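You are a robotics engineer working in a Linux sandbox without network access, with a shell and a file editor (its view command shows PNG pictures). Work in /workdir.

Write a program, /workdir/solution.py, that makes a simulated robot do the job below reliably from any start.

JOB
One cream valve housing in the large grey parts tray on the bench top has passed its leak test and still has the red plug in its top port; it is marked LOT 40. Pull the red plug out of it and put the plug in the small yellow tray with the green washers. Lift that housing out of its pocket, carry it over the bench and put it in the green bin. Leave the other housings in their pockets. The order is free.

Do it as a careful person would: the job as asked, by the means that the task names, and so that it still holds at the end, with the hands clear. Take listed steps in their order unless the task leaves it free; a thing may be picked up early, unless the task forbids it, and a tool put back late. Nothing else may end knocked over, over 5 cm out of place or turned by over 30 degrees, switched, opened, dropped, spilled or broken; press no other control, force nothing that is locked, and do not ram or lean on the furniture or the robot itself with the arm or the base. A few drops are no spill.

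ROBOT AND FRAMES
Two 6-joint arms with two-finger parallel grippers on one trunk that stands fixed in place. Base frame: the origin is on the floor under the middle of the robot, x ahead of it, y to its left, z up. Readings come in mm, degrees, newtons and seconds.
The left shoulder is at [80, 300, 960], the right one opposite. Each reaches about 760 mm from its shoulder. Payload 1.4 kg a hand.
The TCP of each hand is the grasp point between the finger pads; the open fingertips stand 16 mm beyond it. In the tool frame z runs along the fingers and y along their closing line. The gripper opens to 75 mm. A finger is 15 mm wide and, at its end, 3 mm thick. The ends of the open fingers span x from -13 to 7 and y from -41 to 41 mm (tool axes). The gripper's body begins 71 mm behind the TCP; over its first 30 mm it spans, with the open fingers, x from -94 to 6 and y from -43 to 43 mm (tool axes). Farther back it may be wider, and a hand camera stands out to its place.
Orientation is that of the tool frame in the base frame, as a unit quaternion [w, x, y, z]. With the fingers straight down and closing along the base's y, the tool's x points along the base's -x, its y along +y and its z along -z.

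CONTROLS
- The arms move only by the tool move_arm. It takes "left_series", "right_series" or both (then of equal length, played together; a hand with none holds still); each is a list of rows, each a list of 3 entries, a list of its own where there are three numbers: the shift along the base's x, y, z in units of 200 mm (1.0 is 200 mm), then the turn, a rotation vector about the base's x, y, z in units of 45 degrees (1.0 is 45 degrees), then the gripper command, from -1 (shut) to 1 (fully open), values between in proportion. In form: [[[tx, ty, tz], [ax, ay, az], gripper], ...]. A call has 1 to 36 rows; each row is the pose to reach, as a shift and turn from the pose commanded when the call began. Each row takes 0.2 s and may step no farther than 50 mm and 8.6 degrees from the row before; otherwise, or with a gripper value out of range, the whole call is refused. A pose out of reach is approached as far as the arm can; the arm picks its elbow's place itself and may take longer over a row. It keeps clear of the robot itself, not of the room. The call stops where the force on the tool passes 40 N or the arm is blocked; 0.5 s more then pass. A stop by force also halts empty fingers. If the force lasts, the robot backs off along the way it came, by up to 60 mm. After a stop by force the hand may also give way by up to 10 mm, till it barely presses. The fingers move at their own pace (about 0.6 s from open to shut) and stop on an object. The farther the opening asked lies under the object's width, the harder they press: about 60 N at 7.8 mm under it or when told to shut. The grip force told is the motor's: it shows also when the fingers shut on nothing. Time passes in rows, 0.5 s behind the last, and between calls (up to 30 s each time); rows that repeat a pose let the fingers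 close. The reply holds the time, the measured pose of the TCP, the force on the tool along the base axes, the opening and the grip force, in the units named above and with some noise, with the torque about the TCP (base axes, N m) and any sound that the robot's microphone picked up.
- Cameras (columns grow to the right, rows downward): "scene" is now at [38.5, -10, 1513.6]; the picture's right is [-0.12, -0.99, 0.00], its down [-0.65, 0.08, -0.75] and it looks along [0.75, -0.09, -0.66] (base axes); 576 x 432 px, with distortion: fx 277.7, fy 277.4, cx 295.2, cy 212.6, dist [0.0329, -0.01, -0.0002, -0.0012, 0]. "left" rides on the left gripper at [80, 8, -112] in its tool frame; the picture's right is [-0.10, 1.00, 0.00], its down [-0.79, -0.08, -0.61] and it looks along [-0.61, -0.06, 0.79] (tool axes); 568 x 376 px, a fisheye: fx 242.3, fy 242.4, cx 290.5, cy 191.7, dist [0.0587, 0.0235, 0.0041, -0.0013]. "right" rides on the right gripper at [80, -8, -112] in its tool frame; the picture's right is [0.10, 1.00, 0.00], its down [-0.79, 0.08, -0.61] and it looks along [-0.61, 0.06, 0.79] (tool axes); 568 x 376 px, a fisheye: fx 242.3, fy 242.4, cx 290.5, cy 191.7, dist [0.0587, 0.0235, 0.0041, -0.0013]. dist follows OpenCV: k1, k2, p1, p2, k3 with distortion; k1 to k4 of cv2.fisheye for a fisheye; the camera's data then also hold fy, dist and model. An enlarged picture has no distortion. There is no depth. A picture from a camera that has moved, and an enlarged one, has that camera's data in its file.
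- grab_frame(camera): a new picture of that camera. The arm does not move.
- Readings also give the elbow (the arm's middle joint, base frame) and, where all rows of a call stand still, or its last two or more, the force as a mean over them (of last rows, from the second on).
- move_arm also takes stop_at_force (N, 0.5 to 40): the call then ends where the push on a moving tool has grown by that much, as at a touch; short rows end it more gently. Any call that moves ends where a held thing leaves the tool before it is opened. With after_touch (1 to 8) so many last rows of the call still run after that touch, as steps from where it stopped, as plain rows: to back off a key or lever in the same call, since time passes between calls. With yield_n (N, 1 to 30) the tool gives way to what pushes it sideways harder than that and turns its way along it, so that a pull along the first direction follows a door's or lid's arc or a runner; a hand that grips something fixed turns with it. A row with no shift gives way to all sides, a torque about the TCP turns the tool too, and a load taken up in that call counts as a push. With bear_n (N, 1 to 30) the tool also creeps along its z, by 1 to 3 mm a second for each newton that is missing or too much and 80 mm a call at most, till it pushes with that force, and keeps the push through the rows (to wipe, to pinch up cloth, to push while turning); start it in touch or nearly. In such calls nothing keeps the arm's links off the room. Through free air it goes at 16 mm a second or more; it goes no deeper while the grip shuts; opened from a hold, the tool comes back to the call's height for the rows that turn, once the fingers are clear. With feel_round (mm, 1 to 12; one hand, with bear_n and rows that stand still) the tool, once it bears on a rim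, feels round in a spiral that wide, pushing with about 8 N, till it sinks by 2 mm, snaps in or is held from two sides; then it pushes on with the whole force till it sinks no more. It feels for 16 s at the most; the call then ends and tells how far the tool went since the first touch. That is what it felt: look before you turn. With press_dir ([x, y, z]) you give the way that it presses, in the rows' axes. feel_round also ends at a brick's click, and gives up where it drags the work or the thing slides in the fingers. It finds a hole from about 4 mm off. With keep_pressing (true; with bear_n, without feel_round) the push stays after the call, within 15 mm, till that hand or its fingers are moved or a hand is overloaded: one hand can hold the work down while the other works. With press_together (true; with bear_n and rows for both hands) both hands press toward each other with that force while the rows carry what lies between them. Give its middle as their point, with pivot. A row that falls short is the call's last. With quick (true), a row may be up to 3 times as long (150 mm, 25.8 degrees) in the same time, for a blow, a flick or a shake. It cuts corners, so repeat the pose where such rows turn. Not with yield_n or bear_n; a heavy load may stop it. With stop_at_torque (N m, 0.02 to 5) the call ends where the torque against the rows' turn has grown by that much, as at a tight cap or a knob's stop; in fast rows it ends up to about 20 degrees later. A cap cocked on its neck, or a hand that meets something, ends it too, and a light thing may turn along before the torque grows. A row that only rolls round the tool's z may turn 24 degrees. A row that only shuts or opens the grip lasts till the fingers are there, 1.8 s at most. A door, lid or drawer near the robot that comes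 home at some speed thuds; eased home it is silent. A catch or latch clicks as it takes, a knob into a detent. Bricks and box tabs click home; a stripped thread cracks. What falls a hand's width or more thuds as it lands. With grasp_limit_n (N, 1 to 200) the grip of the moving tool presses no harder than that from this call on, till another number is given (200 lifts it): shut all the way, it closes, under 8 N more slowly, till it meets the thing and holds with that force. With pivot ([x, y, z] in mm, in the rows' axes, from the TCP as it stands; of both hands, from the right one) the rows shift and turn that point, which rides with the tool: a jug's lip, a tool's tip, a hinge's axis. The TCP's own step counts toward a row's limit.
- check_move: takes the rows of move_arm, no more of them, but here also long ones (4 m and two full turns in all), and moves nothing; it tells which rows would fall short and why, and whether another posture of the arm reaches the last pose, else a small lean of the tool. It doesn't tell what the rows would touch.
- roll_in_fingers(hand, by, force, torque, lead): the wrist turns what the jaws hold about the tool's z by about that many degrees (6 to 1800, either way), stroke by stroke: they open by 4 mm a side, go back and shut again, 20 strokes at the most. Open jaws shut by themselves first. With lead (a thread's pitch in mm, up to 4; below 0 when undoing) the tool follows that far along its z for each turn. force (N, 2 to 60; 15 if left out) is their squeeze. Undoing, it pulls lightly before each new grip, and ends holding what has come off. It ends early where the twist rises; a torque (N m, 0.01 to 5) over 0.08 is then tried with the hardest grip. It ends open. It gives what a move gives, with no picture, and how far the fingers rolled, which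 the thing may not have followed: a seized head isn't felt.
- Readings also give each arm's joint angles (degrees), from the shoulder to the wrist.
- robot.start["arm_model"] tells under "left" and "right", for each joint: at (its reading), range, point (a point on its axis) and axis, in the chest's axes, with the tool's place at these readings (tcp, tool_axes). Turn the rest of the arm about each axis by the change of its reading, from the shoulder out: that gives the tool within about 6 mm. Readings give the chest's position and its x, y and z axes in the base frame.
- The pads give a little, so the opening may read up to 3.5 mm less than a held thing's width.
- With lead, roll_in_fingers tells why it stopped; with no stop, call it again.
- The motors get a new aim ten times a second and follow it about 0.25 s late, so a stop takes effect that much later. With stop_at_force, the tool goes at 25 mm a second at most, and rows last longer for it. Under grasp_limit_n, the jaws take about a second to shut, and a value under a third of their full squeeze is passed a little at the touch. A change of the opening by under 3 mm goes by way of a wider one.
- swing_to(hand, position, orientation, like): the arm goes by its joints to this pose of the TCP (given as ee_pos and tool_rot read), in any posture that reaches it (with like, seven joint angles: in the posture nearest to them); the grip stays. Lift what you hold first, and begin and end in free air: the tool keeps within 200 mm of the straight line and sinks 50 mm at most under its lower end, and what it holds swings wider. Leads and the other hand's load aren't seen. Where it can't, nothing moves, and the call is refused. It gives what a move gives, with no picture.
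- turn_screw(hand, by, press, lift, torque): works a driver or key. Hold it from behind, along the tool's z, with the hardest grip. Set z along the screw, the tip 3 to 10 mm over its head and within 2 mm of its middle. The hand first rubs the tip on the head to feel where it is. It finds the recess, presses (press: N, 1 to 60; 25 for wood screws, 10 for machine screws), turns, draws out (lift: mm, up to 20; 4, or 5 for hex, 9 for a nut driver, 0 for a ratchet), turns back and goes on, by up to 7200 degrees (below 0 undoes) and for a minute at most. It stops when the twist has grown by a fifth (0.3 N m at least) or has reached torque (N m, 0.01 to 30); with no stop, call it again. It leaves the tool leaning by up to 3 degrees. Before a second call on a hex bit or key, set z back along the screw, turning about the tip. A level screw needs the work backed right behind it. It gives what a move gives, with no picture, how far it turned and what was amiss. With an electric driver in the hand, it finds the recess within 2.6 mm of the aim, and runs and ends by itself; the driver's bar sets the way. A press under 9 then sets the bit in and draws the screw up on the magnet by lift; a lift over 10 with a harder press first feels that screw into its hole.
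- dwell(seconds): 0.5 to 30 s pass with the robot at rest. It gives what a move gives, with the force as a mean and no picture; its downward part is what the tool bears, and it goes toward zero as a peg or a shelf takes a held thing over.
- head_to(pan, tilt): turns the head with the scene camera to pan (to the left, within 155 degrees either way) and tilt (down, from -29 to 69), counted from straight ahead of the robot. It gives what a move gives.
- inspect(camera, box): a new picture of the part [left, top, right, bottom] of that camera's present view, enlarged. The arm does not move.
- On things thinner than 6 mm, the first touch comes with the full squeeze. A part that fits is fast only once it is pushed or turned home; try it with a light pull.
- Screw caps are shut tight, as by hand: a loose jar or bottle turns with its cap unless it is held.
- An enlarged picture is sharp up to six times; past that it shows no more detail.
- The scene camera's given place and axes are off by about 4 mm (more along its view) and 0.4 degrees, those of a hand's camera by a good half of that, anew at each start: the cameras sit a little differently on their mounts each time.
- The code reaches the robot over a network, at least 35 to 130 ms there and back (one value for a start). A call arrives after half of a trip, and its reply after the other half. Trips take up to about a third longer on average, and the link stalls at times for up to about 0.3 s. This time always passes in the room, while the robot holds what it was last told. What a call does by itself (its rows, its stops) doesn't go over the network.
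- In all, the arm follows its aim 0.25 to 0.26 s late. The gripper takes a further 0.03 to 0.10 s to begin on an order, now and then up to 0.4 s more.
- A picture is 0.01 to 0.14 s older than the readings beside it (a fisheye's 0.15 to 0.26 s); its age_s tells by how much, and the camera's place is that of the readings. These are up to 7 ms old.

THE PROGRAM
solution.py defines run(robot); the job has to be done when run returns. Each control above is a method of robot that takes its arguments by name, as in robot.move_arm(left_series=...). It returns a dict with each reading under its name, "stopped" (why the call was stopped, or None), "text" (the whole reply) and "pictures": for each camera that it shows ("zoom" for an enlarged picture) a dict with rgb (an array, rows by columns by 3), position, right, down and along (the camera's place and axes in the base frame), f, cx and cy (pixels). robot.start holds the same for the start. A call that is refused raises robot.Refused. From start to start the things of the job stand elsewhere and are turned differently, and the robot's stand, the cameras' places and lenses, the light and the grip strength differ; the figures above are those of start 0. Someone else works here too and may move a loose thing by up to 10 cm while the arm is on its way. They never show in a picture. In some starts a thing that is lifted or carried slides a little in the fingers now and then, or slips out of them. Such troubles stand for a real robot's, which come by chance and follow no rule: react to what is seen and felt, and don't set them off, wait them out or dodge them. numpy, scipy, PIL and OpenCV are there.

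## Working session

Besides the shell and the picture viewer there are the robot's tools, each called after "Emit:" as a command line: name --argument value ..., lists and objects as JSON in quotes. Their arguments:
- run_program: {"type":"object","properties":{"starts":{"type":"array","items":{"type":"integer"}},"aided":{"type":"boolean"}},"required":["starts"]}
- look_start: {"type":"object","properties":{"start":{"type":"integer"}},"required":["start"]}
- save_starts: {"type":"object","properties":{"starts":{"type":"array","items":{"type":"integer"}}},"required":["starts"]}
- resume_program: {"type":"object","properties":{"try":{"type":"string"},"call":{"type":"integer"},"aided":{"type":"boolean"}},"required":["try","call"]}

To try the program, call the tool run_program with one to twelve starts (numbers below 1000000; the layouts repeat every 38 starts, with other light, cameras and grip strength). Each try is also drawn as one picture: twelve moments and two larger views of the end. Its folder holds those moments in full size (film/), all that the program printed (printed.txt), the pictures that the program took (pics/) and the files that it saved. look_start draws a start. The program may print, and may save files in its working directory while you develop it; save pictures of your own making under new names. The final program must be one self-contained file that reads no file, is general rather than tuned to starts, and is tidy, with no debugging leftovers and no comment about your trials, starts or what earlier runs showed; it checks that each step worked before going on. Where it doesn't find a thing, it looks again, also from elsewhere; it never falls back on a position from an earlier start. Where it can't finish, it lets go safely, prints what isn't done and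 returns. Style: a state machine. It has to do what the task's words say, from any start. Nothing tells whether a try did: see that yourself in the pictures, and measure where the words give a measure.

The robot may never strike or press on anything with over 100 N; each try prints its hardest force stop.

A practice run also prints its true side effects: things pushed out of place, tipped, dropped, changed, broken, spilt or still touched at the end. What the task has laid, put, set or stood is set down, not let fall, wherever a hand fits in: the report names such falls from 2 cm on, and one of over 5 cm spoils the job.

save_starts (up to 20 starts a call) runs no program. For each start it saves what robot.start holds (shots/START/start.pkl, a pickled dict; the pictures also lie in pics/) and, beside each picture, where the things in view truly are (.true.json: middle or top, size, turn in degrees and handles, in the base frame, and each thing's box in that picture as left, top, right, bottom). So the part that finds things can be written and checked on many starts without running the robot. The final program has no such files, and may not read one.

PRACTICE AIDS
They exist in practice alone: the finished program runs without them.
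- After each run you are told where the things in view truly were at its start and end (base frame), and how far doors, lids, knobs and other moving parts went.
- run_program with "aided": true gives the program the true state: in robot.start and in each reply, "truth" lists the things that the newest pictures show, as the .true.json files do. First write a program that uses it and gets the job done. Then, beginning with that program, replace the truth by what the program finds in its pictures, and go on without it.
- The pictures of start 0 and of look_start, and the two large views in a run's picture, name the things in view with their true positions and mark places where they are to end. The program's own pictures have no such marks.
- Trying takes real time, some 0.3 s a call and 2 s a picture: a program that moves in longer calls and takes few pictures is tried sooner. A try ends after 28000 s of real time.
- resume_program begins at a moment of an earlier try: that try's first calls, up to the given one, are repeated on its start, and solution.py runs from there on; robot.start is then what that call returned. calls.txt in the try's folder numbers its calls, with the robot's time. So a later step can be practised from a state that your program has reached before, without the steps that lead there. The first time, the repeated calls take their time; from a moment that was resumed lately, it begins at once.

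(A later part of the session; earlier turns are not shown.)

Emit:
run_program --starts '[17,18,19,20,21,22]' --aided true

```text
start 17: the program ran to its end; ended at 189 s after 181 calls; force stops 0; side effects: none; picture: runs/027_start17/film.png
truly, at the start (base frame, mm): valve housing middle [476.0, 163.0, 960.0], turned 0.0 degrees; red port plug middle [471.0, 163.0, 993.0], turned 0.0 degrees; yellow small parts tray middle [456.0, -32.0, 912.0], turned 74.0 degrees; green parts bin middle [428.0, -243.0, 962.0], turned 9.0 degrees; valve housing middle [476.0, 373.0, 960.0], turned 0.0 degrees; parts tray middle [525.0, 320.0, 911.0], turned 90.0 degrees; valve housing middle [476.0, 478.0, 960.0], turned 0.0 degrees; fibre sealing washer middle [447.0, 5.0, 905.0], turned 74.0 degrees; fibre sealing washer middle [448.0, 1.0, 908.0], turned 74.0 degrees; fibre sealing washer middle [486.0, -10.0, 905.0], turned 74.0 degrees; fibre sealing washer middle [463.0, -38.0, 905.0], turned 74.0 degrees; fibre sealing washer middle [428.0, -55.0, 905.0], turned 74.0 degrees; top spares drawer middle [517.0, -363.0, 762.0], slid to 0.0 (shut 0.0, open 400.0); top tool drawer middle [517.0, 82.0, 762.0], slid to 0.0 (shut 0.0, open 400.0); fibre sealing washer middle [465.0, -67.0, 908.0], turned 74.0 degrees; rubber stamp middle [650.0, -385.0, 939.0], turned -90.0 degrees
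truly, at the end (base frame, mm): valve housing middle [442.0, -252.0, 955.0], turned 113.0 degrees; red port plug middle [443.0, -36.0, 919.0], turned -124.0 degrees; yellow small parts tray middle [456.0, -32.0, 912.0], turned 74.0 degrees; green parts bin middle [428.0, -243.0, 962.0], turned 9.0 degrees; valve housing middle [476.0, 478.0, 960.0], turned 0.0 degrees; valve housing middle [476.0, 373.0, 960.0], turned 0.0 degrees; parts tray middle [525.0, 320.0, 911.0], turned 90.0 degrees; rubber stamp middle [650.0, -385.0, 939.0], turned -90.0 degrees
truly, parts that move: top spares drawer slides from 0 (shut) to 400 (open) mm: 0 at the start, 0 to 0 on the way, 0 at the end; top tool drawer slides from 0 (shut) to 400 (open) mm: 0 at the start, 0 to 0 on the way, 0 at the end; second tool drawer slides from 0 (shut) to 400 (open) mm: 0 at the start, 0 to 0 on the way, 0 at the end; parts scale tare button slides from 0 (shut) to 2 (open) mm: -0 at the start, -0 to -0 on the way, -0 at the end
pick_housing: the housing is no longer where it was
stow_plug: the tray is no longer where it was
Done: plug in the tray, housing in the bin

start 18: the program ran to its end; ended at 205 s after 208 calls; force stops 0; side effects: none; picture: runs/027_start18/film.png
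truly, at the start (base frame, mm): valve housing middle [526.0, 163.0, 960.0], turned 0.0 degrees; red port plug middle [521.0, 163.0, 993.0], turned 0.0 degrees; yellow small parts tray middle [579.0, -4.0, 912.0], turned 142.0 degrees; green parts bin middle [533.0, -230.0, 962.0], turned -100.0 degrees; valve housing middle [526.0, 373.0, 960.0], turned 0.0 degrees; parts tray middle [575.0, 320.0, 911.0], turned 90.0 degrees; valve housing middle [526.0, 478.0, 960.0], turned 0.0 degrees; top spares drawer middle [567.0, -363.0, 762.0], slid to 0.0 (shut 0.0, open 400.0); fibre sealing washer middle [541.0, 1.0, 905.0], turned 142.0 degrees; fibre sealing washer middle [545.0, 1.0, 908.0], turned 142.0 degrees; fibre sealing washer middle [590.0, -39.0, 905.0], turned 142.0 degrees; top tool drawer middle [567.0, 82.0, 762.0], slid to 0.0 (shut 0.0, open 400.0); fibre sealing washer middle [587.0, 0.0, 905.0], turned 142.0 degrees; fibre sealing washer middle [570.0, 32.0, 905.0], turned 142.0 degrees; fibre sealing washer middle [615.0, -9.0, 908.0], turned 142.0 degrees; second spares drawer middle [561.0, -363.0, 589.0], slid to 0.0 (shut 0.0, open 400.0)
truly, at the end (base frame, mm): valve housing middle [544.0, -220.0, 956.0], turned 172.0 degrees; red port plug middle [582.0, -1.0, 920.0], turned -89.0 degrees; yellow small parts tray middle [579.0, -4.0, 912.0], turned 142.0 degrees; green parts bin middle [533.0, -230.0, 962.0], turned -100.0 degrees; valve housing middle [526.0, 478.0, 960.0], turned 0.0 degrees; valve housing middle [525.0, 373.0, 960.0], turned 0.0 degrees; parts tray middle [574.0, 320.0, 911.0], turned 90.0 degrees
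truly, parts that move: top spares drawer slides from 0 (shut) to 400 (open) mm: 0 at the start, 0 to 0 on the way, 0 at the end; top tool drawer slides from 0 (shut) to 400 (open) mm: 0 at the start, 0 to 0 on the way, 0 at the end; second spares drawer slides from 0 (shut) to 400 (open) mm: 0 at the start, 0 to 0 on the way, 0 at the end; second tool drawer slides from 0 (shut) to 400 (open) mm: 0 at the start, 0 to 0 on the way, 0 at the end; parts scale tare button slides from 0 (shut) to 2 (open) mm: -0 at the start, -0 to -0 on the way, -0 at the end
pick_housing: the housing is no longer where it was
Done: plug in the tray, housing in the bin

start 19: the program ran to its end; ended at 190 s after 189 calls; force stops 0; side effects: none; picture: runs/027_start19/film.png
truly, at the start (base frame, mm): valve housing middle [526.0, 163.0, 960.0], turned 0.0 degrees; red port plug middle [521.0, 163.0, 993.0], turned 0.0 degrees; yellow small parts tray middle [485.0, -51.0, 912.0], turned 25.0 degrees; green parts bin middle [506.0, -313.0, 962.0], turned 72.0 degrees; valve housing middle [526.0, 373.0, 960.0], turned 0.0 degrees; valve housing middle [526.0, 478.0, 960.0], turned 0.0 degrees; parts tray middle [575.0, 320.0, 911.0], turned 90.0 degrees; fibre sealing washer middle [449.0, -45.0, 905.0], turned 25.0 degrees; fibre sealing washer middle [505.0, -23.0, 908.0], turned 25.0 degrees; fibre sealing washer middle [485.0, -60.0, 905.0], turned 25.0 degrees; fibre sealing washer middle [465.0, -81.0, 908.0], turned 25.0 degrees; fibre sealing washer middle [463.0, -84.0, 905.0], turned 25.0 degrees; top spares drawer middle [567.0, -363.0, 762.0], slid to 0.0 (shut 0.0, open 400.0); top tool drawer middle [567.0, 82.0, 762.0], slid to 0.0 (shut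 0.0, open 400.0); fibre sealing washer middle [521.0, -59.0, 905.0], turned 25.0 degrees
truly, at the end (base frame, mm): valve housing middle [533.0, -322.0, 955.0], turned 162.0 degrees; red port plug middle [497.0, -56.0, 920.0], turned -77.0 degrees; yellow small parts tray middle [485.0, -51.0, 912.0], turned 25.0 degrees; green parts bin middle [506.0, -313.0, 962.0], turned 72.0 degrees; valve housing middle [526.0, 478.0, 960.0], turned 0.0 degrees; valve housing middle [526.0, 373.0, 960.0], turned 0.0 degrees; parts tray middle [575.0, 320.0, 911.0], turned 90.0 degrees
truly, parts that move: top spares drawer slides from 0 (shut) to 400 (open) mm: 0 at the start, 0 to 0 on the way, 0 at the end; top tool drawer slides from 0 (shut) to 400 (open) mm: 0 at the start, 0 to 0 on the way, 0 at the end; second tool drawer slides from 0 (shut) to 400 (open) mm: 0 at the start, 0 to 0 on the way, 0 at the end; parts scale tare button slides from 0 (shut) to 2 (open) mm: -0 at the start, -0 to -0 on the way, -0 at the end
pick_housing: the left camera does not find the housing
stow_plug: the tray is no longer where it was
stow_housing: the bin is no longer where it was
Done: plug in the tray, housing in the bin

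start 20: the program ran to its end; ended at 188 s after 189 calls; force stops 0; side effects: none; picture: runs/027_start20/film.png
truly, at the start (base frame, mm): valve housing middle [576.0, 163.0, 960.0], turned 0.0 degrees; red port plug middle [571.0, 163.0, 993.0], turned 0.0 degrees; yellow small parts tray middle [522.0, -31.0, 912.0], turned -54.0 degrees; green parts bin middle [575.0, -323.0, 962.0], turned -122.0 degrees; valve housing middle [576.0, 373.0, 960.0], turned 0.0 degrees; parts tray middle [625.0, 320.0, 911.0], turned 90.0 degrees; valve housing middle [576.0, 478.0, 960.0], turned 0.0 degrees; fibre sealing washer middle [520.0, -68.0, 905.0], turned -54.0 degrees; fibre sealing washer middle [486.0, -15.0, 905.0], turned -54.0 degrees; fibre sealing washer middle [489.0, -16.0, 908.0], turned -54.0 degrees; fibre sealing washer middle [513.0, -32.0, 905.0], turned -54.0 degrees; fibre sealing washer middle [522.0, 6.0, 905.0], turned -54.0 degrees; fibre sealing washer middle [553.0, -45.0, 908.0], turned -54.0 degrees; fibre sealing washer middle [557.0, -47.0, 905.0], turned -54.0 degrees; top tool drawer middle [617.0, 82.0, 762.0], slid to 0.0 (shut 0.0, open 400.0); top spares drawer middle [617.0, -363.0, 762.0], slid to 0.0 (shut 0.0, open 400.0)
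truly, at the end (base frame, mm): valve housing middle [602.0, -321.0, 955.0], turned 159.0 degrees; red port plug middle [523.0, -24.0, 920.0], turned -96.0 degrees; yellow small parts tray middle [522.0, -31.0, 912.0], turned -54.0 degrees; green parts bin middle [575.0, -323.0, 962.0], turned -122.0 degrees; valve housing middle [576.0, 478.0, 960.0], turned 0.0 degrees; valve housing middle [576.0, 373.0, 960.0], turned 0.0 degrees; parts tray middle [625.0, 320.0, 911.0], turned 90.0 degrees
truly, parts that move: top tool drawer slides from 0 (shut) to 400 (open) mm: 0 at the start, 0 to 0 on the way, 0 at the end; top spares drawer slides from 0 (shut) to 400 (open) mm: 0 at the start, 0 to 0 on the way, 0 at the end; second spares drawer slides from 0 (shut) to 400 (open) mm: 0 at the start, 0 to 0 on the way, 0 at the end; second tool drawer slides from 0 (shut) to 400 (open) mm: 0 at the start, 0 to 0 on the way, 0 at the end; parts scale tare button slides from 0 (shut) to 2 (open) mm: -0 at the start, -0 to -0 on the way, -0 at the end
pick_housing: the housing is no longer where it was
stow_plug: the tray is no longer where it was
stow_housing: the bin is no longer where it was
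Done: plug in the tray, housing in the bin

start 21: the program ran to its end; ended at 226 s after 212 calls; force stops 0; side effects: none; picture: runs/027_start21/film.png
truly, at the start (base frame, mm): valve housing middle [476.0, 113.0, 960.0], turned 0.0 degrees; red port plug middle [471.0, 113.0, 993.0], turned 0.0 degrees; yellow small parts tray middle [530.0, -68.0, 912.0], turned -102.0 degrees; green parts bin middle [516.0, -364.0, 962.0], turned -167.0 degrees; valve housing middle [476.0, 323.0, 960.0], turned 0.0 degrees; parts tray middle [525.0, 270.0, 911.0], turned 90.0 degrees; valve housing middle [476.0, 428.0, 960.0], turned 0.0 degrees; fibre sealing washer middle [541.0, -101.0, 908.0], turned -102.0 degrees; fibre sealing washer middle [523.0, -62.0, 905.0], turned -102.0 degrees; top spares drawer middle [517.0, -413.0, 762.0], slid to 0.0 (shut 0.0, open 400.0); fibre sealing washer middle [519.0, -34.0, 908.0], turned -102.0 degrees; fibre sealing washer middle [557.0, -43.0, 905.0], turned -102.0 degrees; top tool drawer middle [517.0, 32.0, 762.0], slid to 0.0 (shut 0.0, open 400.0); parts scale tare button middle [689.0, -280.0, 919.0], slid to -0.0 (shut 0.0, open 2.0); second spares drawer middle [511.0, -413.0, 589.0], slid to 0.0 (shut 0.0, open 400.0); second tool drawer middle [511.0, 32.0, 589.0], slid to 0.0 (shut 0.0, open 400.0)
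truly, at the end (base frame, mm): valve housing middle [535.0, -368.0, 955.0], turned 114.0 degrees; red port plug middle [529.0, -72.0, 920.0], turned -61.0 degrees; yellow small parts tray middle [530.0, -68.0, 912.0], turned -102.0 degrees; green parts bin middle [516.0, -364.0, 962.0], turned -167.0 degrees; valve housing middle [476.0, 428.0, 960.0], turned 0.0 degrees; valve housing middle [475.0, 323.0, 960.0], turned 0.0 degrees; parts tray middle [525.0, 270.0, 911.0], turned 90.0 degrees; top spares drawer middle [517.0, -413.0, 762.0], slid to 0.0 (shut 0.0, open 400.0)
truly, parts that move: top spares drawer slides from 0 (shut) to 400 (open) mm: 0 at the start, 0 to 0 on the way, 0 at the end; top tool drawer slides from 0 (shut) to 400 (open) mm: 0 at the start, 0 to 0 on the way, 0 at the end; parts scale tare button slides from 0 (shut) to 2 (open) mm: -0 at the start, -0 to -0 on the way, -0 at the end; second spares drawer slides from 0 (shut) to 400 (open) mm: 0 at the start, 0 to 0 on the way, 0 at the end; second tool drawer slides from 0 (shut) to 400 (open) mm: 0 at the start, 0 to 0 on the way, 0 at the end
pick_housing: the housing is no longer where it was
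stow_plug: the tray is no longer where it was
stow_housing: the bin is no longer where it was
Done: plug in the tray, housing in the bin

start 22: the program ran to its end; ended at 340 s after 362 calls; force stops 0; side effects: housing plugged on the floor; picture: runs/027_start22/film.png
truly, at the start (base frame, mm): valve housing middle [526.0, 213.0, 960.0], turned 0.0 degrees; red port plug middle [521.0, 213.0, 993.0], turned 0.0 degrees; yellow small parts tray middle [521.0, 14.0, 912.0], turned -172.0 degrees; green parts bin middle [505.0, -199.0, 962.0], turned 168.0 degrees; valve housing middle [526.0, 423.0, 960.0], turned 0.0 degrees; parts tray middle [575.0, 370.0, 911.0], turned 90.0 degrees; top spares drawer middle [567.0, -313.0, 762.0], slid to 0.0 (shut 0.0, open 400.0); fibre sealing washer middle [489.0, 33.0, 905.0], turned -172.0 degrees; valve housing middle [526.0, 528.0, 960.0], turned 0.0 degrees; top tool drawer middle [567.0, 132.0, 762.0], slid to 0.0 (shut 0.0, open 400.0); fibre sealing washer middle [524.0, 22.0, 905.0], turned -172.0 degrees; fibre sealing washer middle [549.0, 36.0, 908.0], turned -172.0 degrees; fibre sealing washer middle [493.0, -7.0, 908.0], turned -172.0 degrees; fibre sealing washer middle [553.0, -3.0, 905.0], turned -172.0 degrees; second spares drawer middle [561.0, -313.0, 589.0], slid to 0.0 (shut 0.0, open 400.0); rubber stamp middle [700.0, -335.0, 939.0], turned -90.0 degrees
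truly, at the end (base frame, mm): valve housing middle [807.0, -1503.0, 25.0], turned 42.0 degrees; red port plug middle [536.0, 13.0, 920.0], turned -89.0 degrees; yellow small parts tray middle [521.0, 14.0, 912.0], turned -172.0 degrees; green parts bin middle [505.0, -199.0, 962.0], turned 168.0 degrees; valve housing middle [526.0, 528.0, 960.0], turned 0.0 degrees; valve housing middle [526.0, 423.0, 960.0], turned 0.0 degrees; parts tray middle [575.0, 370.0, 911.0], turned 90.0 degrees
truly, parts that move: top spares drawer slides from 0 (shut) to 400 (open) mm: 0 at the start, 0 to 0 on the way, 0 at the end; top tool drawer slides from 0 (shut) to 400 (open) mm: 0 at the start, 0 to 0 on the way, 0 at the end; second spares drawer slides from 0 (shut) to 400 (open) mm: 0 at the start, 0 to 0 on the way, 0 at the end; second tool drawer slides from 0 (shut) to 400 (open) mm: 0 at the start, 0 to 0 on the way, 0 at the end; parts scale tare button slides from 0 (shut) to 2 (open) mm: -0 at the start, -0 to -0 on the way, -0 at the end
pick_housing: the housing is no longer where it was
stow_plug: the tray is no longer where it was
stow_housing: the bin is no longer where it was
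survey: the housing slipped out of the right hand
recover: a move was stopped: stopped in row 3 (right hand): the held thing left the tool; the commanded pose is now the measured one
pick_housing: the housing is nowhere to be seen
pick_housing: the housing is nowhere to be seen
pick_housing: the housing is nowhere to be seen
pick_housing: the housing is nowhere to be seen
pick_housing: the housing is nowhere to be seen
Not done: the housing was not seen in the green bin
```

```bash
cd /workdir; ls; ls runs | tail -20; cat runs/027_start22/printed.txt | tail -30; echo ----; cut -c1-220 runs/027_start22/trace.txt | tail -80
```

```text
dev
mk.sh
pics
runs
shots
solution.py
src
start0
tab.py
025_start4
025_start5
025_start6
025_start8
026_start10
026_start11
026_start12
026_start13
026_start14
026_start15
026_start16
026_start36
026_start6
026_start9
027_start17
027_start18
027_start19
027_start20
027_start21
027_start22
pick_housing: the housing is no longer where it was
stow_plug: the tray is no longer where it was
stow_housing: the bin is no longer where it was
survey: the housing slipped out of the right hand
recover: a move was stopped: stopped in row 3 (right hand): the held thing left the tool; the commanded pose is now the measured one
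pick_housing: the housing is nowhere to be seen
pick_housing: the housing is nowhere to be seen
pick_housing: the housing is nowhere to be seen
pick_housing: the housing is nowhere to be seen
pick_housing: the housing is nowhere to be seen
Not done: the housing was not seen in the green bin
----
266  259.9   travel right [370,-200,1120][-170,35,-180] [1, 1, -1, 0, -1, 0]
270  262.1   stowed? housing False
270  262.1   loose? housing None
271  264.4   travel right [290,-490,1130][165,50,180] [0, -4, -1, 0, 1, -1]
274  265.6   stowed? plug True
274  265.6 STATE pick_housing
274  265.6 SETBACK in pick_housing the housing is nowhere to be seen
274  265.6 STATE recover
274  265.6 STATE survey
276  265.6   see scene tray OK [522,14,892][8,0,0] [1.0, 1.0, 1.0, 1.0] 1.0 d [4, 4, -8, 0, 0, 8] ([521.0, 14.0, 912.0], -172.0, 0)
278  265.6   see scene bin OK [511,-199,889][169,0,0] [0.99, 0.82, 0.99, 0.2] 0.99 d [2, 9, -11, 0, 0, 169] ([505.0, -199.0, 962.0], 168.0, 0)
280  265.6   stowed? housing False
281  265.6   see scene housing FAIL [314,-548,980][-74,44,-179] [0.12, 0.15, 0.12, 0.17] 0.32 d [-1, -1, 0, -1, -1, 0]
281  265.6   loose? housing None
284  269.1   stowed? housing False
285  269.1   see scene housing FAIL [681,-335,988][-35,45,-14] [0.07, 0.17, 0.08, 0.0] 0.24 d [33, -22, 8, 100, -64, -120]
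285  269.1   loose? housing None
288  272.2   stowed? housing False
289  272.2   see scene housing FAIL [313,-558,981][-81,52,-174] [0.16, 0.22, 0.2, 0.18] 0.28 d [-9, 46, 30, 8, -75, 154]
290  272.2   see scene housing OK [434,-734,942][-179,1,-136] [0.55, 0.55, 0.54, 0.7] 0.7 d [-14, -1, -9, 1, -67, -167]
290  272.2   see scene housing FAIL [435,-733,943][-171,8,-136] [0.58, 0.47, 0.47, 0.56] 0.6 d [1, 1, 1, 0, -7, 8]
291  272.2   see scene housing OK [439,-730,948][-167,10,-150] [0.58, 0.39, 0.39, 0.47] 0.73 d [15, 10, 11, 24, -105, -140]
291  272.2   see scene housing FAIL [439,-730,948][-167,11,-150] [0.51, 0.52, 0.26, 0.5] 0.52 d [0, 0, 0, 0, 0, 1]
291  272.2   loose? housing None
294  278.0   stowed? housing False
295  278.0   see scene housing FAIL [298,-535,980][-72,43,-178] [0.26, 0.19, 0.07, 0.05] 0.26 d [-48, -3, 25, -94, 74, -1]
296  278.0   see scene housing FAIL [287,-606,937][49,5,135] [0.11, 0.25, 0.13, 0.25] 0.27 d [-23, -59, -44, 112, -29, 9]
296  278.0   loose? housing None
299  282.0   stowed? housing False
300  282.0   see scene housing FAIL [339,-558,981][127,-41,-178] [0.19, 0.12, 0.08, 0.2] 0.26 d [-36, 24, 44, -37, 49, -59]
300  282.0   loose? housing None
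301  285.8   travel left [370,160,1120][165,35,180] [1, -2, 2, 0, -1, 0]
305  288.0   stowed? housing False
307  289.2   see left housing FAIL [386,-566,953][104,-1,175] [0.39, 0.23, 0.28, 0.18] 0.39 d [16, 16, 10, 0, -50, 27]
309  291.9   see left housing FAIL [285,-198,919][148,-12,-88] [0.07, 0.08, 0.19, 0.06] 0.26 d [-3, -23, -36, 107, -77, -8]
309  291.9   loose? housing None
310  295.9   travel left [290,490,1130][-165,50,-180] [0, 2, 0, 0, 1, 0]
311  298.1   travel right [370,-200,1120][-170,35,-180] [1, 3, 2, 0, -1, 1]
315  300.4   stowed? housing False
315  300.4   loose? housing None
316  302.7   travel right [290,-490,1130][165,50,180] [1, -1, 2, 0, 0, -1]
319  303.9   stowed? plug True
319  303.9 STATE pick_housing
319  303.9 SETBACK in pick_housing the housing is nowhere to be seen
319  303.9 STATE recover
319  303.9 STATE survey
321  303.9   see scene tray OK [522,14,892][8,0,0] [1.0, 1.0, 1.0, 1.0] 1.0 d [4, 5, -8, 0, 0, 8] ([521.0, 14.0, 912.0], -172.0, 0)
323  303.9   see scene bin OK [511,-199,889][169,0,0] [0.99, 0.82, 0.99, 0.2] 0.99 d [2, 9, -11, 0, 0, 169] ([505.0, -199.0, 962.0], 168.0, 0)
325  303.9   stowed? housing False
326  303.9   see scene housing FAIL [314,-548,980][-74,44,-178] [0.12, 0.21, 0.12, 0.31] 0.31 d [-1, -1, 0, -1, -1, 0]
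326  303.9   loose? housing None
329  307.5   stowed? housing False
329  307.5   loose? housing None
332  309.4   stowed? housing False
333  309.4   see scene housing FAIL [314,-558,981][-83,52,-175] [0.24, 0.21, 0.18, 0.18] 0.28 d [-6, -1, 1, 7, -3, 4]
334  309.4   see scene housing FAIL [307,-559,980][-68,50,-165] [0.17, 0.39, 0.23, 0.21] 0.39 d [-17, 44, 29, -5, 78, -162]
335  309.4   see scene housing OK [433,-734,942][-179,1,-136] [0.49, 0.55, 0.56, 0.7] 0.7 d [-11, 3, 4, -2, 126, 129]
335  309.4   see scene housing FAIL [436,-732,943][-170,9,-135] [0.59, 0.48, 0.5, 0.56] 0.59 d [2, 2, 1, 0, -8, 10]
335  309.4   loose? housing None
338  314.8   stowed? housing False
339  314.8   see scene housing FAIL [297,-534,981][-72,43,-178] [0.11, 0.13, 0.12, 0.1] 0.26 d [-13, 13, 0, -50, 112, 118]
339  314.8   loose? housing None
342  317.8   stowed? housing False
343  317.8   see scene housing FAIL [337,-554,981][124,-42,178] [0.19, 0.07, 0.04, 0.07] 0.21 d [-36, 10, 43, 56, 36, 101]
343  317.8   loose? housing None
344  321.6   travel left [370,160,1120][165,35,180] [-1, 1, 2, 0, -1, 0]
348  323.8   stowed? housing False
350  325.0   see left housing FAIL [383,-555,955][104,-1,175] [0.41, 0.31, 0.21, 0.2] 0.41 d [19, 25, 17, -57, -6, -156]
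352  327.4   see left housing FAIL [283,-198,917][148,-12,-88] [0.06, 0.09, 0.08, 0.2] 0.26 d [-10, 0, -21, -112, -100, -53]
352  327.4   loose? housing None
353  331.5   travel left [290,490,1130][-165,50,-180] [1, -2, -1, 0, 1, 0]
354  333.7   travel right [370,-200,1120][-170,35,-180] [-1, 0, 0, 0, -1, 1]
358  335.9   stowed? housing False
358  335.9   loose? housing None
359  338.2   travel right [290,-490,1130][165,50,180] [-1, -2, 0, 0, 0, -1]
362  339.4   stowed? plug True
362  339.4 STATE pick_housing
362  339.4 SETBACK in pick_housing the housing is nowhere to be seen
362  339.4 STATE give_up
362  339.4 STATE report
```

```bash
cd /workdir; cat src/50_rig.py
```

```text
# ------------------------------------------------------------------ the robot

OPEN = 75
LEAST_WIDTH = {'housing': 10, 'plug': 1.2}
TRUNK = (np.eye(4), Solid([box((-200, 130), span(200), (0, 1600))]))


class Setback(Exception):
    """A step did not work out. The remedy names the state to go on with."""

    def __init__(self, reason, remedy='recover'):
        super().__init__(reason)
        self.remedy = remedy


class Hand:
    """What is known of one arm: its readings, and the thing in its fingers."""

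    def __init__(self, side, readings):
        self.side, self.readings = side, readings
        self.linkage = Linkage(readings['arm_model'][side], readings['chest position'])
        self.mount = inverse(self.pose) @ Camera(readings['pictures'][side]).pose
        self.opening = OPEN
        self.load, self.held, self.ajar = None, None, OPEN  # the thing, its pose in the tool, the opening that frees it
        self.trail = []  # the poses that lead back out of a tight place, nearest last

    @property
    def pose(self):
        pose = shift(self.readings[self.side + '_ee_pos'])
        pose[:3, :3] = Rotation.from_quat(np.roll(self.readings[self.side + '_tool_rot'], -1)).as_matrix()
        return pose

    @property
    def width(self):
        return self.readings[self.side + '_grip_width']

    def room(self, poses):
        return self.linkage.joints(poses)[1]

    def solid(self, opening=None):
        return hand_solid(self.side, 2 * round((self.width if opening is None else opening) / 2))

    def skin(self, spacing):
        """Points on the hand and on its load, in the tool frame."""
        load = [apply(self.held, self.load.solid.skin(spacing))] if self.load else []
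        return np.vstack([self.solid(max(self.width, self.opening)).skin(spacing), *load])

    def limbs(self):
        """The upper arm and the forearm, roughly, as an obstacle."""
        links = self.linkage.links(self.linkage.joints(self.pose)[0])
        shoulder, elbow, wrist = (apply(links[i], self.linkage.points[i]) for i in (1, 2, 3))
        cube = box(span(40), span(40), span(40))
        return np.eye(4), Solid([np.vstack([cube + elbow, cube + end]) for end in (shoulder, wrist)])

    def obstacles(self):
        load = [(self.pose @ self.held, self.load.solid)] if self.load else []
        return [(self.pose, self.solid()), self.limbs(), *load]


class Rig:
    """The robot's moves and looks."""

    def __init__(self, robot):
        self.robot, self.readings = robot, dict(robot.start)
        self.left, self.right = self.hands = Hand('left', self.readings), Hand('right', self.readings)
        self.cameras = {name: Camera(picture) for name, picture in robot.start['pictures'].items()}
        self.whites, self.gaze, self.last_held = {}, None, {}

    def other(self, hand):
        return self.right if hand is self.left else self.left

    def call(self, control, **arguments):
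        """Call a control, take in its readings and notice a load that has gone."""
        try:
            reply = getattr(self.robot, control)(**arguments)
        except self.robot.Refused as refusal:
            raise Setback(f'{control} was refused: {refusal}')
        self.readings.update(reply)
        for hand in (hand for hand in self.hands if hand.load):
            self.last_held[hand.load.name] = place(hand.pose @ hand.held)
            if hand.width < LEAST_WIDTH[hand.load.name]:
                name, hand.load = hand.load.name, None
                hand.trail = hand.trail or [shift(Z * 30) @ hand.pose @ back(60)]
                raise Setback(f'the {name} slipped out of the {hand.side} hand')
        return reply

    def drive(self, steps):
        """Play steps, counted from the present pose, on one hand or on both."""
        rows = {hand.side + '_series': [[(step[:3] / 200).tolist(), (step[3:] / 45).tolist(), 2 * hand.opening / OPEN - 1]
                                        for step in series] for hand, series in steps.items()}
        reply = self.call('move_arm', **rows)
        if reply['stopped']:
            raise Setback(f'a move was stopped: {reply["stopped"]}')
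        return reply

    def follow(self, hand, path, pace):
        """Move along finely spaced poses, by at most pace mm and 7 degrees a row."""
        steps = step_between(path[:-1], path[1:])
        way = np.r_[0, np.cumsum(np.maximum(norm(steps[:, :3]) / pace, norm(steps[:, 3:]) / 7))]
        count = int(way[-1]) + 1
        marks = np.interp(np.linspace(0, way[-1], count + 1)[1:], way, np.arange(len(way)))
        index = np.minimum(marks.astype(int), len(steps) - 1)
        rows = np.concatenate([path[:1], stepped(path[index], steps[index] * (marks - index)[:, None])])
        for first in range(0, count, 22):
            self.drive({hand: step_between(rows[first], rows[first + 1:first + 23])})

    def move(self, hand, goal, pace=20):
        if hand.room(goal) < -10:
            raise Setback(f'the {hand.side} hand cannot reach its goal')
        self.follow(hand, np.array([hand.pose, goal]), pace)

    def nudge(self, hand, by):
        self.follow(hand, np.array([hand.pose, shift(by) @ hand.pose]), 10)

    def settle(self, hand, goal, tolerance, pace=15):
        """Move straight to a pose, and go on correcting, since friction holds the joints back.
        Corrections that bring no way strain the arm against something, so they are taken back."""
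        strain = np.zeros(3)
        for _ in range(9):
            error = step_between(hand.pose, goal)
            if norm(error[:3]) < tolerance and norm(error[3:]) < max(tolerance, 1.5):
                return
            if norm(strain) > 45:
                break
            self.move(hand, goal, pace)
            strain += place(goal) - place(hand.pose)
        missing = norm(place(goal) - place(hand.pose))
        if norm(strain) > 25:
            self.nudge(hand, -strain + 15 * unit(strain))
        if missing > tolerance + 6:
            raise Setback(f'the {hand.side} hand is held back')

    def lower(self, hand, depth):
        """Go down in small steps, by depth or till the hand stops following; then take the strain off."""
        heights = [place(hand.pose)[2]]
        while heights[0] - heights[-1] < depth - 2:
            self.nudge(hand, -Z * 5)
            heights.append(place(hand.pose)[2])
            if len(heights) > 4 and heights[-5] - heights[-1] < 5:
                return self.nudge(hand, Z * 15)

    def withdraw(self, hand):
        while hand.trail:
            self.follow(hand, np.array([hand.pose, hand.trail.pop()]), 20)

    def travel(self, hand, goal, obstacles, front=None):
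        """Move to a pose along a bow of the joints that clears the obstacles and keeps a load beyond x = front."""
        linkage, skin, other = hand.linkage, hand.skin(26), self.other(hand)
        obstacles = [*obstacles, *other.obstacles(), TRUNK]

        def gaps(poses):
            return np.minimum(clearance(poses, skin, obstacles, 45), elbow_room(hand, poses, other, other.pose))

        ends = np.array([hand.pose, goal])
        (start, end), (first_gap, last_gap) = linkage.joints(ends)[0], gaps(ends)
        shares = np.linspace(0, 1, 15)[1:-1, None]
        wanted = np.minimum(45, np.minimum(first_gap + 80 * shares, last_gap + 80 * (1 - shares)))

        def route(bows, share):
            middle = np.clip((start + end) / 2 + bows, linkage.limits[:, 0] + 4, linkage.limits[:, 1] - 4)
            share = share[..., None]
            return linkage.pose((1 - share) ** 2 * start + 2 * share * (1 - share) * middle + share ** 2 * end)

        def spare(bows):
            poses = route(bows, shares)
            worst = np.minimum(gaps(poses) - wanted, 0).min(0)
            if hand.load:
                worst += np.minimum(place(poses)[..., 0] - min(front, *place(ends)[:, 0]), 0).min(0) / 4
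            return worst - norm(bows) / 30

        bow = np.zeros(6)
        if spare(bow[None])[0] < -3:
            bow, score = search(lambda bows: -norm(bows), spare, [span(100)] * 6, rounds=5, count=48)
            if score < -35:
                raise Setback(f'there is no free way for the {hand.side} hand')
        self.follow(hand, route(bow, np.linspace(0, 1, 60)), 28 if hand.load else 42)
        if norm(place(hand.pose) - place(goal)) > 45:
            raise Setback(f'the {hand.side} hand did not get through')

    def grip(self, hand, opening):
        hand.opening = opening
        self.drive({hand: np.zeros((2, 6))})

    def release(self, hand, opening):
        hand.load = None
        self.grip(hand, opening)

    def turn_head(self, gaze):
        if gaze != self.gaze:
            self.call('head_to', pan=gaze[0], tilt=gaze[1])
            self.gaze = gaze

    def view(self, name, picture):
        if name not in self.whites:
            self.whites[name] = white_of(picture['rgb'])
        view = View(name, picture, self.whites[name])
        for hand in self.hands:
            if name == 'scene':
                for obstacle in hand.obstacles():
                    view.hide(*obstacle)
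            elif name == hand.side:
                view.hide(hand.pose, Solid(finger_pieces(round(hand.width))))
        return view

    def look(self, name):
        picture = self.call('grab_frame', camera=name)['pictures'][name]
        self.cameras[name] = Camera(picture)
        return self.view(name, picture)

    def zoom(self, name, points, margin):
        """A picture of these points with a margin round them: enlarged, unless they fill the view."""
        camera = self.cameras[name]
        if name != 'scene':
            self.call('dwell', seconds=.5)
            hand = self.left if name == 'left' else self.right
            camera.pose = hand.pose @ hand.mount
        pixels = camera.project(points)
        margin *= camera.focal[0] / norm(points.mean(0) - place(camera.pose))
        low = np.clip(pixels.min(0) - margin, 0, camera.size - 20).astype(int)
        high = np.clip(pixels.max(0) + margin, low + 20, camera.size).astype(int)
        if (high - low).max() > 340:
            return self.look(name)
        if name not in self.whites:
            self.look(name)
        return self.view(name, self.call('inspect', camera=name, box=[*low.tolist(), *high.tolist()])['pictures']['zoom'])
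```

```bash
cd /workdir; sed -n 1,330p src/60_job.py
```

```text
# ------------------------------------------------------------------ the job

# A container is seen at a height and with a least area, and what belongs in it by its colour and area.
# The load goes in from entry above the floor, within leeway of the middle, with these headings and this
# much tilt, and may feel for the floor this far below where it is expected.
Container = namedtuple('Container', 'thing block walls height area content colour content_area '
                                    'floor entry leeway headings tilt feel')
TRAY_GOAL = Container(YELLOW_TRAY, TRAY_BLOCK, TRAY, 12, 1200, 'plug', 'red', 120,
                      WASHER_TOP - 2, 80, (14, 8), [span(180)], 80, 0)
BIN_GOAL = Container(GREEN_BIN, BIN_BLOCK, BIN_WALLS, 60, 8000, 'housing', 'cream', 500,
                     BIN_FLOOR, 175, (30, 35), [(-135, -45), (45, 135)], 30, 12)

PARKED = {'left': shift([290, 490, 1130]) @ aim(15, 50), 'right': shift([290, -490, 1130]) @ aim(-15, 50)}
LOOKOUTS = {'left': shift([370, 160, 1120]) @ aim(-15, 35), 'right': shift([370, -200, 1120]) @ aim(10, 35)}
ASIDE, BETWEEN_HANDS = {'left': (1000, .2), 'right': (-1000, .03)}, (0, .15)
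GAZES = [(0, 48), (25, 45), (-25, 45), (0, 62), (0, 34)]
HEADINGS = turn(Z, np.arange(0, 360, 15))
LIES = np.concatenate([HEADINGS @ turn(axis, angle) for axis, angles in (
    (X, range(0, 360, 45)), (Y, (45, 90, 135, -45, -90, -135))) for angle in angles])
TWISTS = np.array(list(itertools.product((0, -1, 1), repeat=3)))
TILTS = spin(np.vstack([np.zeros(3), 8 * np.eye(3), -8 * np.eye(3)]))
LEVEL = (20, 20, 8, .5, .5, 10)
READING_ERROR, FARTHEST_FALL = 50, 350
MEETINGS_PER_HOLD, TRIES_PER_STATE, TRIES_IN_ALL = 3, 6, 16


class Bench:
    """Where things lie, and the looks that find them."""

    def __init__(self, rig):
        self.rig = rig
        self.poses, self.neighbours, self.parts_tray, self.pocket = {}, [], [], None

    @property
    def front(self):
        """A thing that is carried beyond this x is well over the bench."""
        return place(self.pocket)[0] - 80

    def things(self, without=None):
        solids = {'bin': BIN_BLOCK, 'tray': TRAY_BLOCK, 'housing': HOUSING, 'plug': PLUG}
        return self.neighbours + [(pose, solids[name]) for name, pose in self.poses.items() if name != without]

    def obstacles(self):
        return [(shift(Z * BENCH_HEIGHT), BENCH), *self.parts_tray, *self.things()]

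    def free_spot(self, y, pull):
        """A place along the front of the bench with room round it for a load, drawn toward y."""
        spots = shift(np.outer(place(self.pocket)[1] + np.arange(65, -650, -15), Y) + X * (self.front + 55))
        gaps = clearance(spots, Z * (BENCH_HEIGHT + np.array([[15], [50]])), self.things(), 70)
        return place(spots[np.argmax(gaps - pull * abs(place(spots)[:, 1] - y))])[:2]

    def ground(self, point):
        """The height of what lies under a point."""
        point = np.r_[point[:2], BENCH_HEIGHT + PARTS_TRAY_HEIGHT / 2]
        on_tray = clearance(shift(point), np.zeros((1, 3)), self.parts_tray) < 0
        return BENCH_HEIGHT + PARTS_TRAY_HEIGHT * on_tray

    def zoom(self, view, thing, guesses):
        return self.rig.zoom(view.name, apply(guesses, thing.solid.corners).reshape(-1, 3), 10)

    def spot_container(self, view, container):
        thing = container.thing
        for blob in view.blobs(thing.parts[0].colour, BENCH_HEIGHT + container.height, container.area)[:3]:
            guesses = shift(blob.mean(0) - Z * container.height) @ HEADINGS
            pose = locate(self.zoom(view, thing, guesses), thing, guesses, 60, LEVEL, standing=True, tries=4)
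            if pose is not None:
                self.poses[thing.name] = pose
                return True

    def spot_pocketed(self, view):
        height = BENCH_HEIGHT + POCKET_HEIGHT + PLUG_SEAT[2, 3]
        for blob in sorted(view.blobs('red', height, 120, 1500), key=lambda blob: norm(blob.mean(0)))[:4]:
            guesses = shift(blob.mean(0)) @ HEADINGS @ inverse(PLUG_SEAT)
            close = self.zoom(view, POCKETED_HOUSING, guesses)
            pose = locate(close, POCKETED_HOUSING, guesses, 20, LEVEL, standing=True)
            if pose is not None:
                self.poses['housing'] = self.pocket = pose
                self.map_neighbours(view)
                return True

    def map_neighbours(self, view):
        """Take the other cream things in line with the pocket, and the tray under them all, as obstacles."""
        self.neighbours, row = [], [0]
        for blob in view.blobs('cream', place(self.pocket)[2], 1500):
            blob = apply(inverse(self.pocket), blob)
            if abs(blob[:, 0].mean()) < 80 and abs(blob[:, 1].mean()) > 60 and blob[:, 1].mean() > -100:
                sides = np.percentile(blob[:, 1], [3, 97])
                self.neighbours.append((self.pocket, Solid([box(span(76), sides, span(POCKET_HEIGHT - 8))])))
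                row += list(sides)
        heights = np.array([0, PARTS_TRAY_HEIGHT]) - POCKET_HEIGHT
        self.parts_tray = [(self.pocket, Solid([box((-116, 214), (min(row) - 78, max(row) + 78), heights)]))]

    def hide_neighbours(self, view):
        for neighbour in self.neighbours:
            view.hide(*neighbour)

    def spot_stowed(self, view, container):
        pose = self.poses[container.thing.name]
        close = self.zoom(view, container.thing, pose)
        return close.shows_inside(pose, container.block, container.colour, container.content_area)

    def rest(self, solid, lies, eye, point):
        """Poses of a solid that lies on the bench in these ways, in line with the eye and a point."""
        heights = self.ground(point) - solid.bottom(lies)
        return shift(eye + np.multiply.outer((heights - eye[2]) / (point - eye)[2], point - eye)) @ lies

    def spot_loose(self, view, thing, last_seen):
        """Find a thing that has fallen, however it lies. So many poses are tried that the fit has to be close."""
        size, eye = norm(np.ptp(thing.solid.corners, axis=0)), place(view.pose)
        self.hide_neighbours(view)
        blobs = view.blobs(thing.parts[0].colour, BENCH_HEIGHT + size / 4, size ** 2 / 25, size ** 2)
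        near = sorted((norm((blob.mean(0) - last_seen)[:2]), *blob.mean(0)) for blob in blobs)
        for _, *middle in [entry for entry in near if entry[0] < FARTHEST_FALL][:3]:
            guesses = self.rest(thing.solid, LIES, eye, np.array(middle))
            close = self.zoom(view, thing, guesses)
            self.hide_neighbours(close)
            guesses = match(close, thing, guesses, size / 4, True)[:120]
            pose = locate(close, thing._replace(least_quality=.5), guesses, size / 8, [10] * 6, standing=True, tries=12)
            if pose is not None:
                strict = thing._replace(least_quality=.72, least_visible=.7)
                pose = locate(close, strict, pose @ spin(12 * TWISTS), size / 8, [10] * 6, tries=10)
            if pose is not None:
                self.poses[thing.name] = self.rest(thing.solid, attitude(pose), eye, place(pose))
                return True


class Job:
    """The state machine: each state does one step, checks it and names the next."""

    def __init__(self, robot):
        self.rig = Rig(robot)
        self.bench = Bench(self.rig)
        self.left, self.right = self.rig.hands
        self.plugged, self.lifted, self.stowed, self.laid = True, False, set(), set()
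        self.setbacks, self.meetings = Counter(), 0

    def holder(self, name):
        return next((hand for hand in self.rig.hands if hand.load and hand.load.name == name), None)

    # ---- looking

    def scan(self, spot):
        """Look over the bench, from one angle after another and then by the free hands, till spot succeeds."""
        for hand in self.rig.hands:
            self.stand_by(hand)
        for gaze in GAZES:
            self.rig.turn_head(gaze)
            if spot(self.rig.look('scene')):
                return True
        for hand in self.rig.hands:
            if not hand.load:
                self.travel(hand, LOOKOUTS[hand.side])
                self.rig.call('dwell', seconds=.5)
                if spot(self.rig.look(hand.side)):
                    return True
                self.stand_by(hand)
        return False

    def track_down(self, thing, container):
        """Find out whether a thing that no hand holds is in its container, or else where it lies."""
        def spot(view):
            if self.bench.spot_stowed(view, container):
                self.stowed.add(thing.name)
            elif self.bench.spot_loose(view, thing, last_seen):
                self.stowed.discard(thing.name)
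            else:
                return False
            return True

        last_seen = self.rig.last_held.get(thing.name, place(self.bench.pocket))
        self.bench.poses.pop(thing.name, None)
        self.scan(spot)

    def sight(self, hand, thing, guesses, slack, spread, loyalty=0):
        """Where a hand's camera sees a thing, in the frame of that arm's readings."""
        guesses = np.reshape(guesses, (-1, 4, 4))
        ray = unit(place(guesses[0]) - place(hand.pose @ hand.mount))
        guesses = np.concatenate([guesses, shift(np.outer(span(8), ray)) @ guesses[0]])
        for more in (1, 2.2):
            view = self.rig.zoom(hand.side, apply(guesses, thing.solid.corners).reshape(-1, 3), more * slack * .7)
            if thing.name == 'housing':
                self.bench.hide_neighbours(view)
            pose = locate(view, thing, guesses, more * slack, spread, tries=len(guesses), loyalty=loyalty)
            if pose is not None:
                return pose
        raise Setback(f'the {hand.side} camera does not find the {thing.name}')

    def check_place(self, thing, seen):
        """A thing that is farther off than the readings can explain has been moved."""
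        moved = norm(place(seen) - place(self.bench.poses[thing.name]))
        if moved > READING_ERROR + 6 * sum(self.setbacks.values()):
            self.bench.poses[thing.name] = seen
            raise Setback(f'the {thing.name} is no longer where it was')

    def check_hold(self, hand):
        """Measure how the load sits in the fingers, in case it has slid."""
        load, swings = hand.load._replace(least_quality=.58), turn(Y, np.array([0, 12, -20, 24, -36, 36]))
        try:
            pose = self.sight(hand, load, hand.pose @ swings @ hand.held, 12, (6, 6, 6, 1, 2, 1), .011)
        except Setback:
            if not hand.load:
                raise
            pose = self.sight(hand, load, hand.pose @ spin(25 * TWISTS) @ hand.held, 20, (6, 6, 6, 8, 8, 8), .003)
        hand.held = inverse(hand.pose) @ pose

    # ---- moving

    def travel(self, hand, goal):
        self.rig.travel(hand, goal, self.bench.obstacles(), hand.load and self.bench.front)

    def stand_by(self, hand):
        """Take a hand out of the way and out of the view; a load stays over the bench."""
        if hand.load:
            spot = self.bench.free_spot(*ASIDE[hand.side])
            if norm(place(hand.pose @ hand.held)[:2] - spot) > 45:
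                self.hover(hand, *spot)
        elif norm(place(hand.pose) - place(PARKED[hand.side])) > 40:
            self.travel(hand, PARKED[hand.side])

    def hover(self, hand, x, y):
        """Hold the load low and upright over a place, with the wrist on its own side
        and, while the plug is in, the tube toward the left hand."""
        def cost(pose):
            wrist = apply(pose @ inverse(hand.held), -200 * Z)[:, 1] * (1 if hand is self.left else -1)
            facing = 1 - pose[:, :3, 0] @ turn(Z, -25)[:3, 0]
            return place(pose)[:, 2] / 40 + tilt_of(pose) / 15 + 3 * ramp(wrist, 250, 0) + 8 * facing * self.plugged

        region = [(x - 20, x + 20), (y - 12, y + 12), BENCH_HEIGHT + np.array([50, 250])]
        self.travel(hand, plan_holding(hand, region, self.bench.obstacles(), cost)[0] @ inverse(hand.held))

    def steer(self, hand, thing, pose, station, first):
        """Bring a hand to a station near a thing, by its camera; the first station is only a place
        to look from. Returns the thing's pose."""
        for _ in range(3):
            if not first or hand.room(pose @ station) > 0:
                self.rig.settle(hand, pose @ station, 8 if first else 3)
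            seen = self.sight(hand, thing, pose @ TILTS, 45 if first else 15, (15, 15, 15, 5, 5, 5), .004)
            error, pose = norm(place(seen @ station) - place(pose @ station)), seen
            if error < (18 if first else 7):
                break
        return pose

    def approach(self, plan, thing, pose):
        plan.hand.opening = plan.grasp.opening
        self.travel(plan.hand, pose @ plan.stations[0])
        return self.steer(plan.hand, thing, pose, plan.stations[0], True)

    def seize(self, plan, thing, pose):
        """Go on from the first station to the last, and shut the fingers there. Returns the thing's pose."""
        _, hand, grasp, stations = plan
        for behind, station in zip(stations, stations[1:-1]):
            hand.trail.append(pose @ behind)
            pose = self.steer(hand, thing, pose, station, False)
        hand.trail.append(pose @ stations[-2])
        self.rig.settle(hand, pose @ stations[-1], 1.2, pace=10)
        self.rig.grip(hand, 0)
        if not grasp.widths[0] < hand.width < grasp.widths[1]:
            self.rig.grip(hand, grasp.opening)
            raise Setback(f'the {hand.side} hand missed its hold on the {thing.name}')
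        hand.held, hand.ajar, hand.trail = inverse(grasp.pose), grasp.opening, []
        return pose

    def needs(self, hand, thing):
        """The places that the other hand will need once this one holds the thing."""
        tab = TABS[0 if hand is self.left else 1]
        choices = [[tab]] * self.plugged + [TAKEOVERS['right']] * (thing.name == 'housing' and hand is self.left)
        return [[(grasp.pose, self.rig.other(hand).solid(grasp.opening)) for grasp in grasps] for grasps in choices]

    def plan_pick(self, thing, favourite):
        pose = self.bench.poses[thing.name]
        obstacles = self.bench.obstacles()
        if thing.name == 'housing' and not self.setbacks['pick_housing'] > 1:
            stations = TUBE.pose @ back([110, 45, 0])
            path = np.concatenate([pose @ stations, [shift(Z * 45) @ pose @ TUBE.pose]])
            quality = rate_approach(self.left, TUBE.opening, path, obstacles)
            if quality > 3 or not self.lifted:
                return Plan(quality, self.left, TUBE, stations)
        plans = [plan_site(hand, site, pose, obstacles, self.needs(hand, thing))
                 for hand in self.rig.hands for site in SITES[thing.name]]
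        best = max(plans, key=lambda plan: plan.quality + 2 * (plan.hand is favourite and plan.quality > 2))
        if best.quality < -3:
            raise Setback(f'no hand can get at the {thing.name}')
        return best

    def pick(self, thing, look, favourite):
        """Take up a thing that looks like this where it lies."""
        if thing.name not in self.bench.poses:
            raise Setback(f'the {thing.name} is nowhere to be seen')
        plan = self.plan_pick(thing, favourite)
        hand = plan.hand
        pose = self.approach(plan, look, self.bench.poses[thing.name])
        self.check_place(thing, pose)
        self.seize(plan, look, pose)
        hand.load, self.lifted, self.meetings = thing, True, 0
        del self.bench.poses[thing.name]
        lifts = shift(np.outer(np.arange(80, 30, -5), Z)) @ hand.pose
        self.rig.move(hand, lifts[np.argmax(np.minimum(hand.room(lifts), 5))], pace=12)
        self.check_hold(hand)

    def meet(self, holder, options, overlap, strain, after):
        """Bring the held housing to where the other hand can take one of the (grasp, stations) options.
        The rough shapes of the hands may overlap that much. The holder must also reach the strained
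        pose, and the helper the pose after the grasp."""
        helper, front = self.rig.other(holder), self.bench.front
        region = [(front + 30, front + 130), (-60, 220), BENCH_HEIGHT + np.array([90, 280])]

        def cost(pose):
            over_tray = ramp(norm(place(pose)[:, :2] - place(self.bench.poses['tray'])[:2]), 160, 80)
            return (place(pose)[:, 2] - BENCH_HEIGHT) / 40 + tilt_of(pose) / 40 + 6 * over_tray

        self.stand_by(helper)
        self.check_hold(holder)
        self.meetings += 1
        if self.meetings > MEETINGS_PER_HOLD:
            raise Setback('the hands get nowhere with this hold', 'put_down')
        best, meeting = Plan(0, None, None, None), None
        for grasp, stations in options:
            gap = clearance(stations, helper.solid(grasp.opening).skin(16), [(inverse(holder.held), holder.solid())])
            leeway = 2 * (gap.min() + overlap)
            if best.quality < min(leeway, 20):
                pose, quality = plan_holding(holder, region, self.bench.obstacles(), cost, [np.eye(4), strain],
                                             helper, [stations[0], stations[-1], after @ stations[-1]])
                if quality > 10 and min(quality, leeway) > best.quality:
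                    best, meeting = Plan(min(quality, leeway), helper, grasp, stations), pose
        if meeting is None:
            raise Setback('there is no place where the hands can meet', 'put_down')
        self.travel(holder, meeting @ inverse(holder.held))
        self.rig.settle(holder, meeting @ inverse(holder.held), 8)
```

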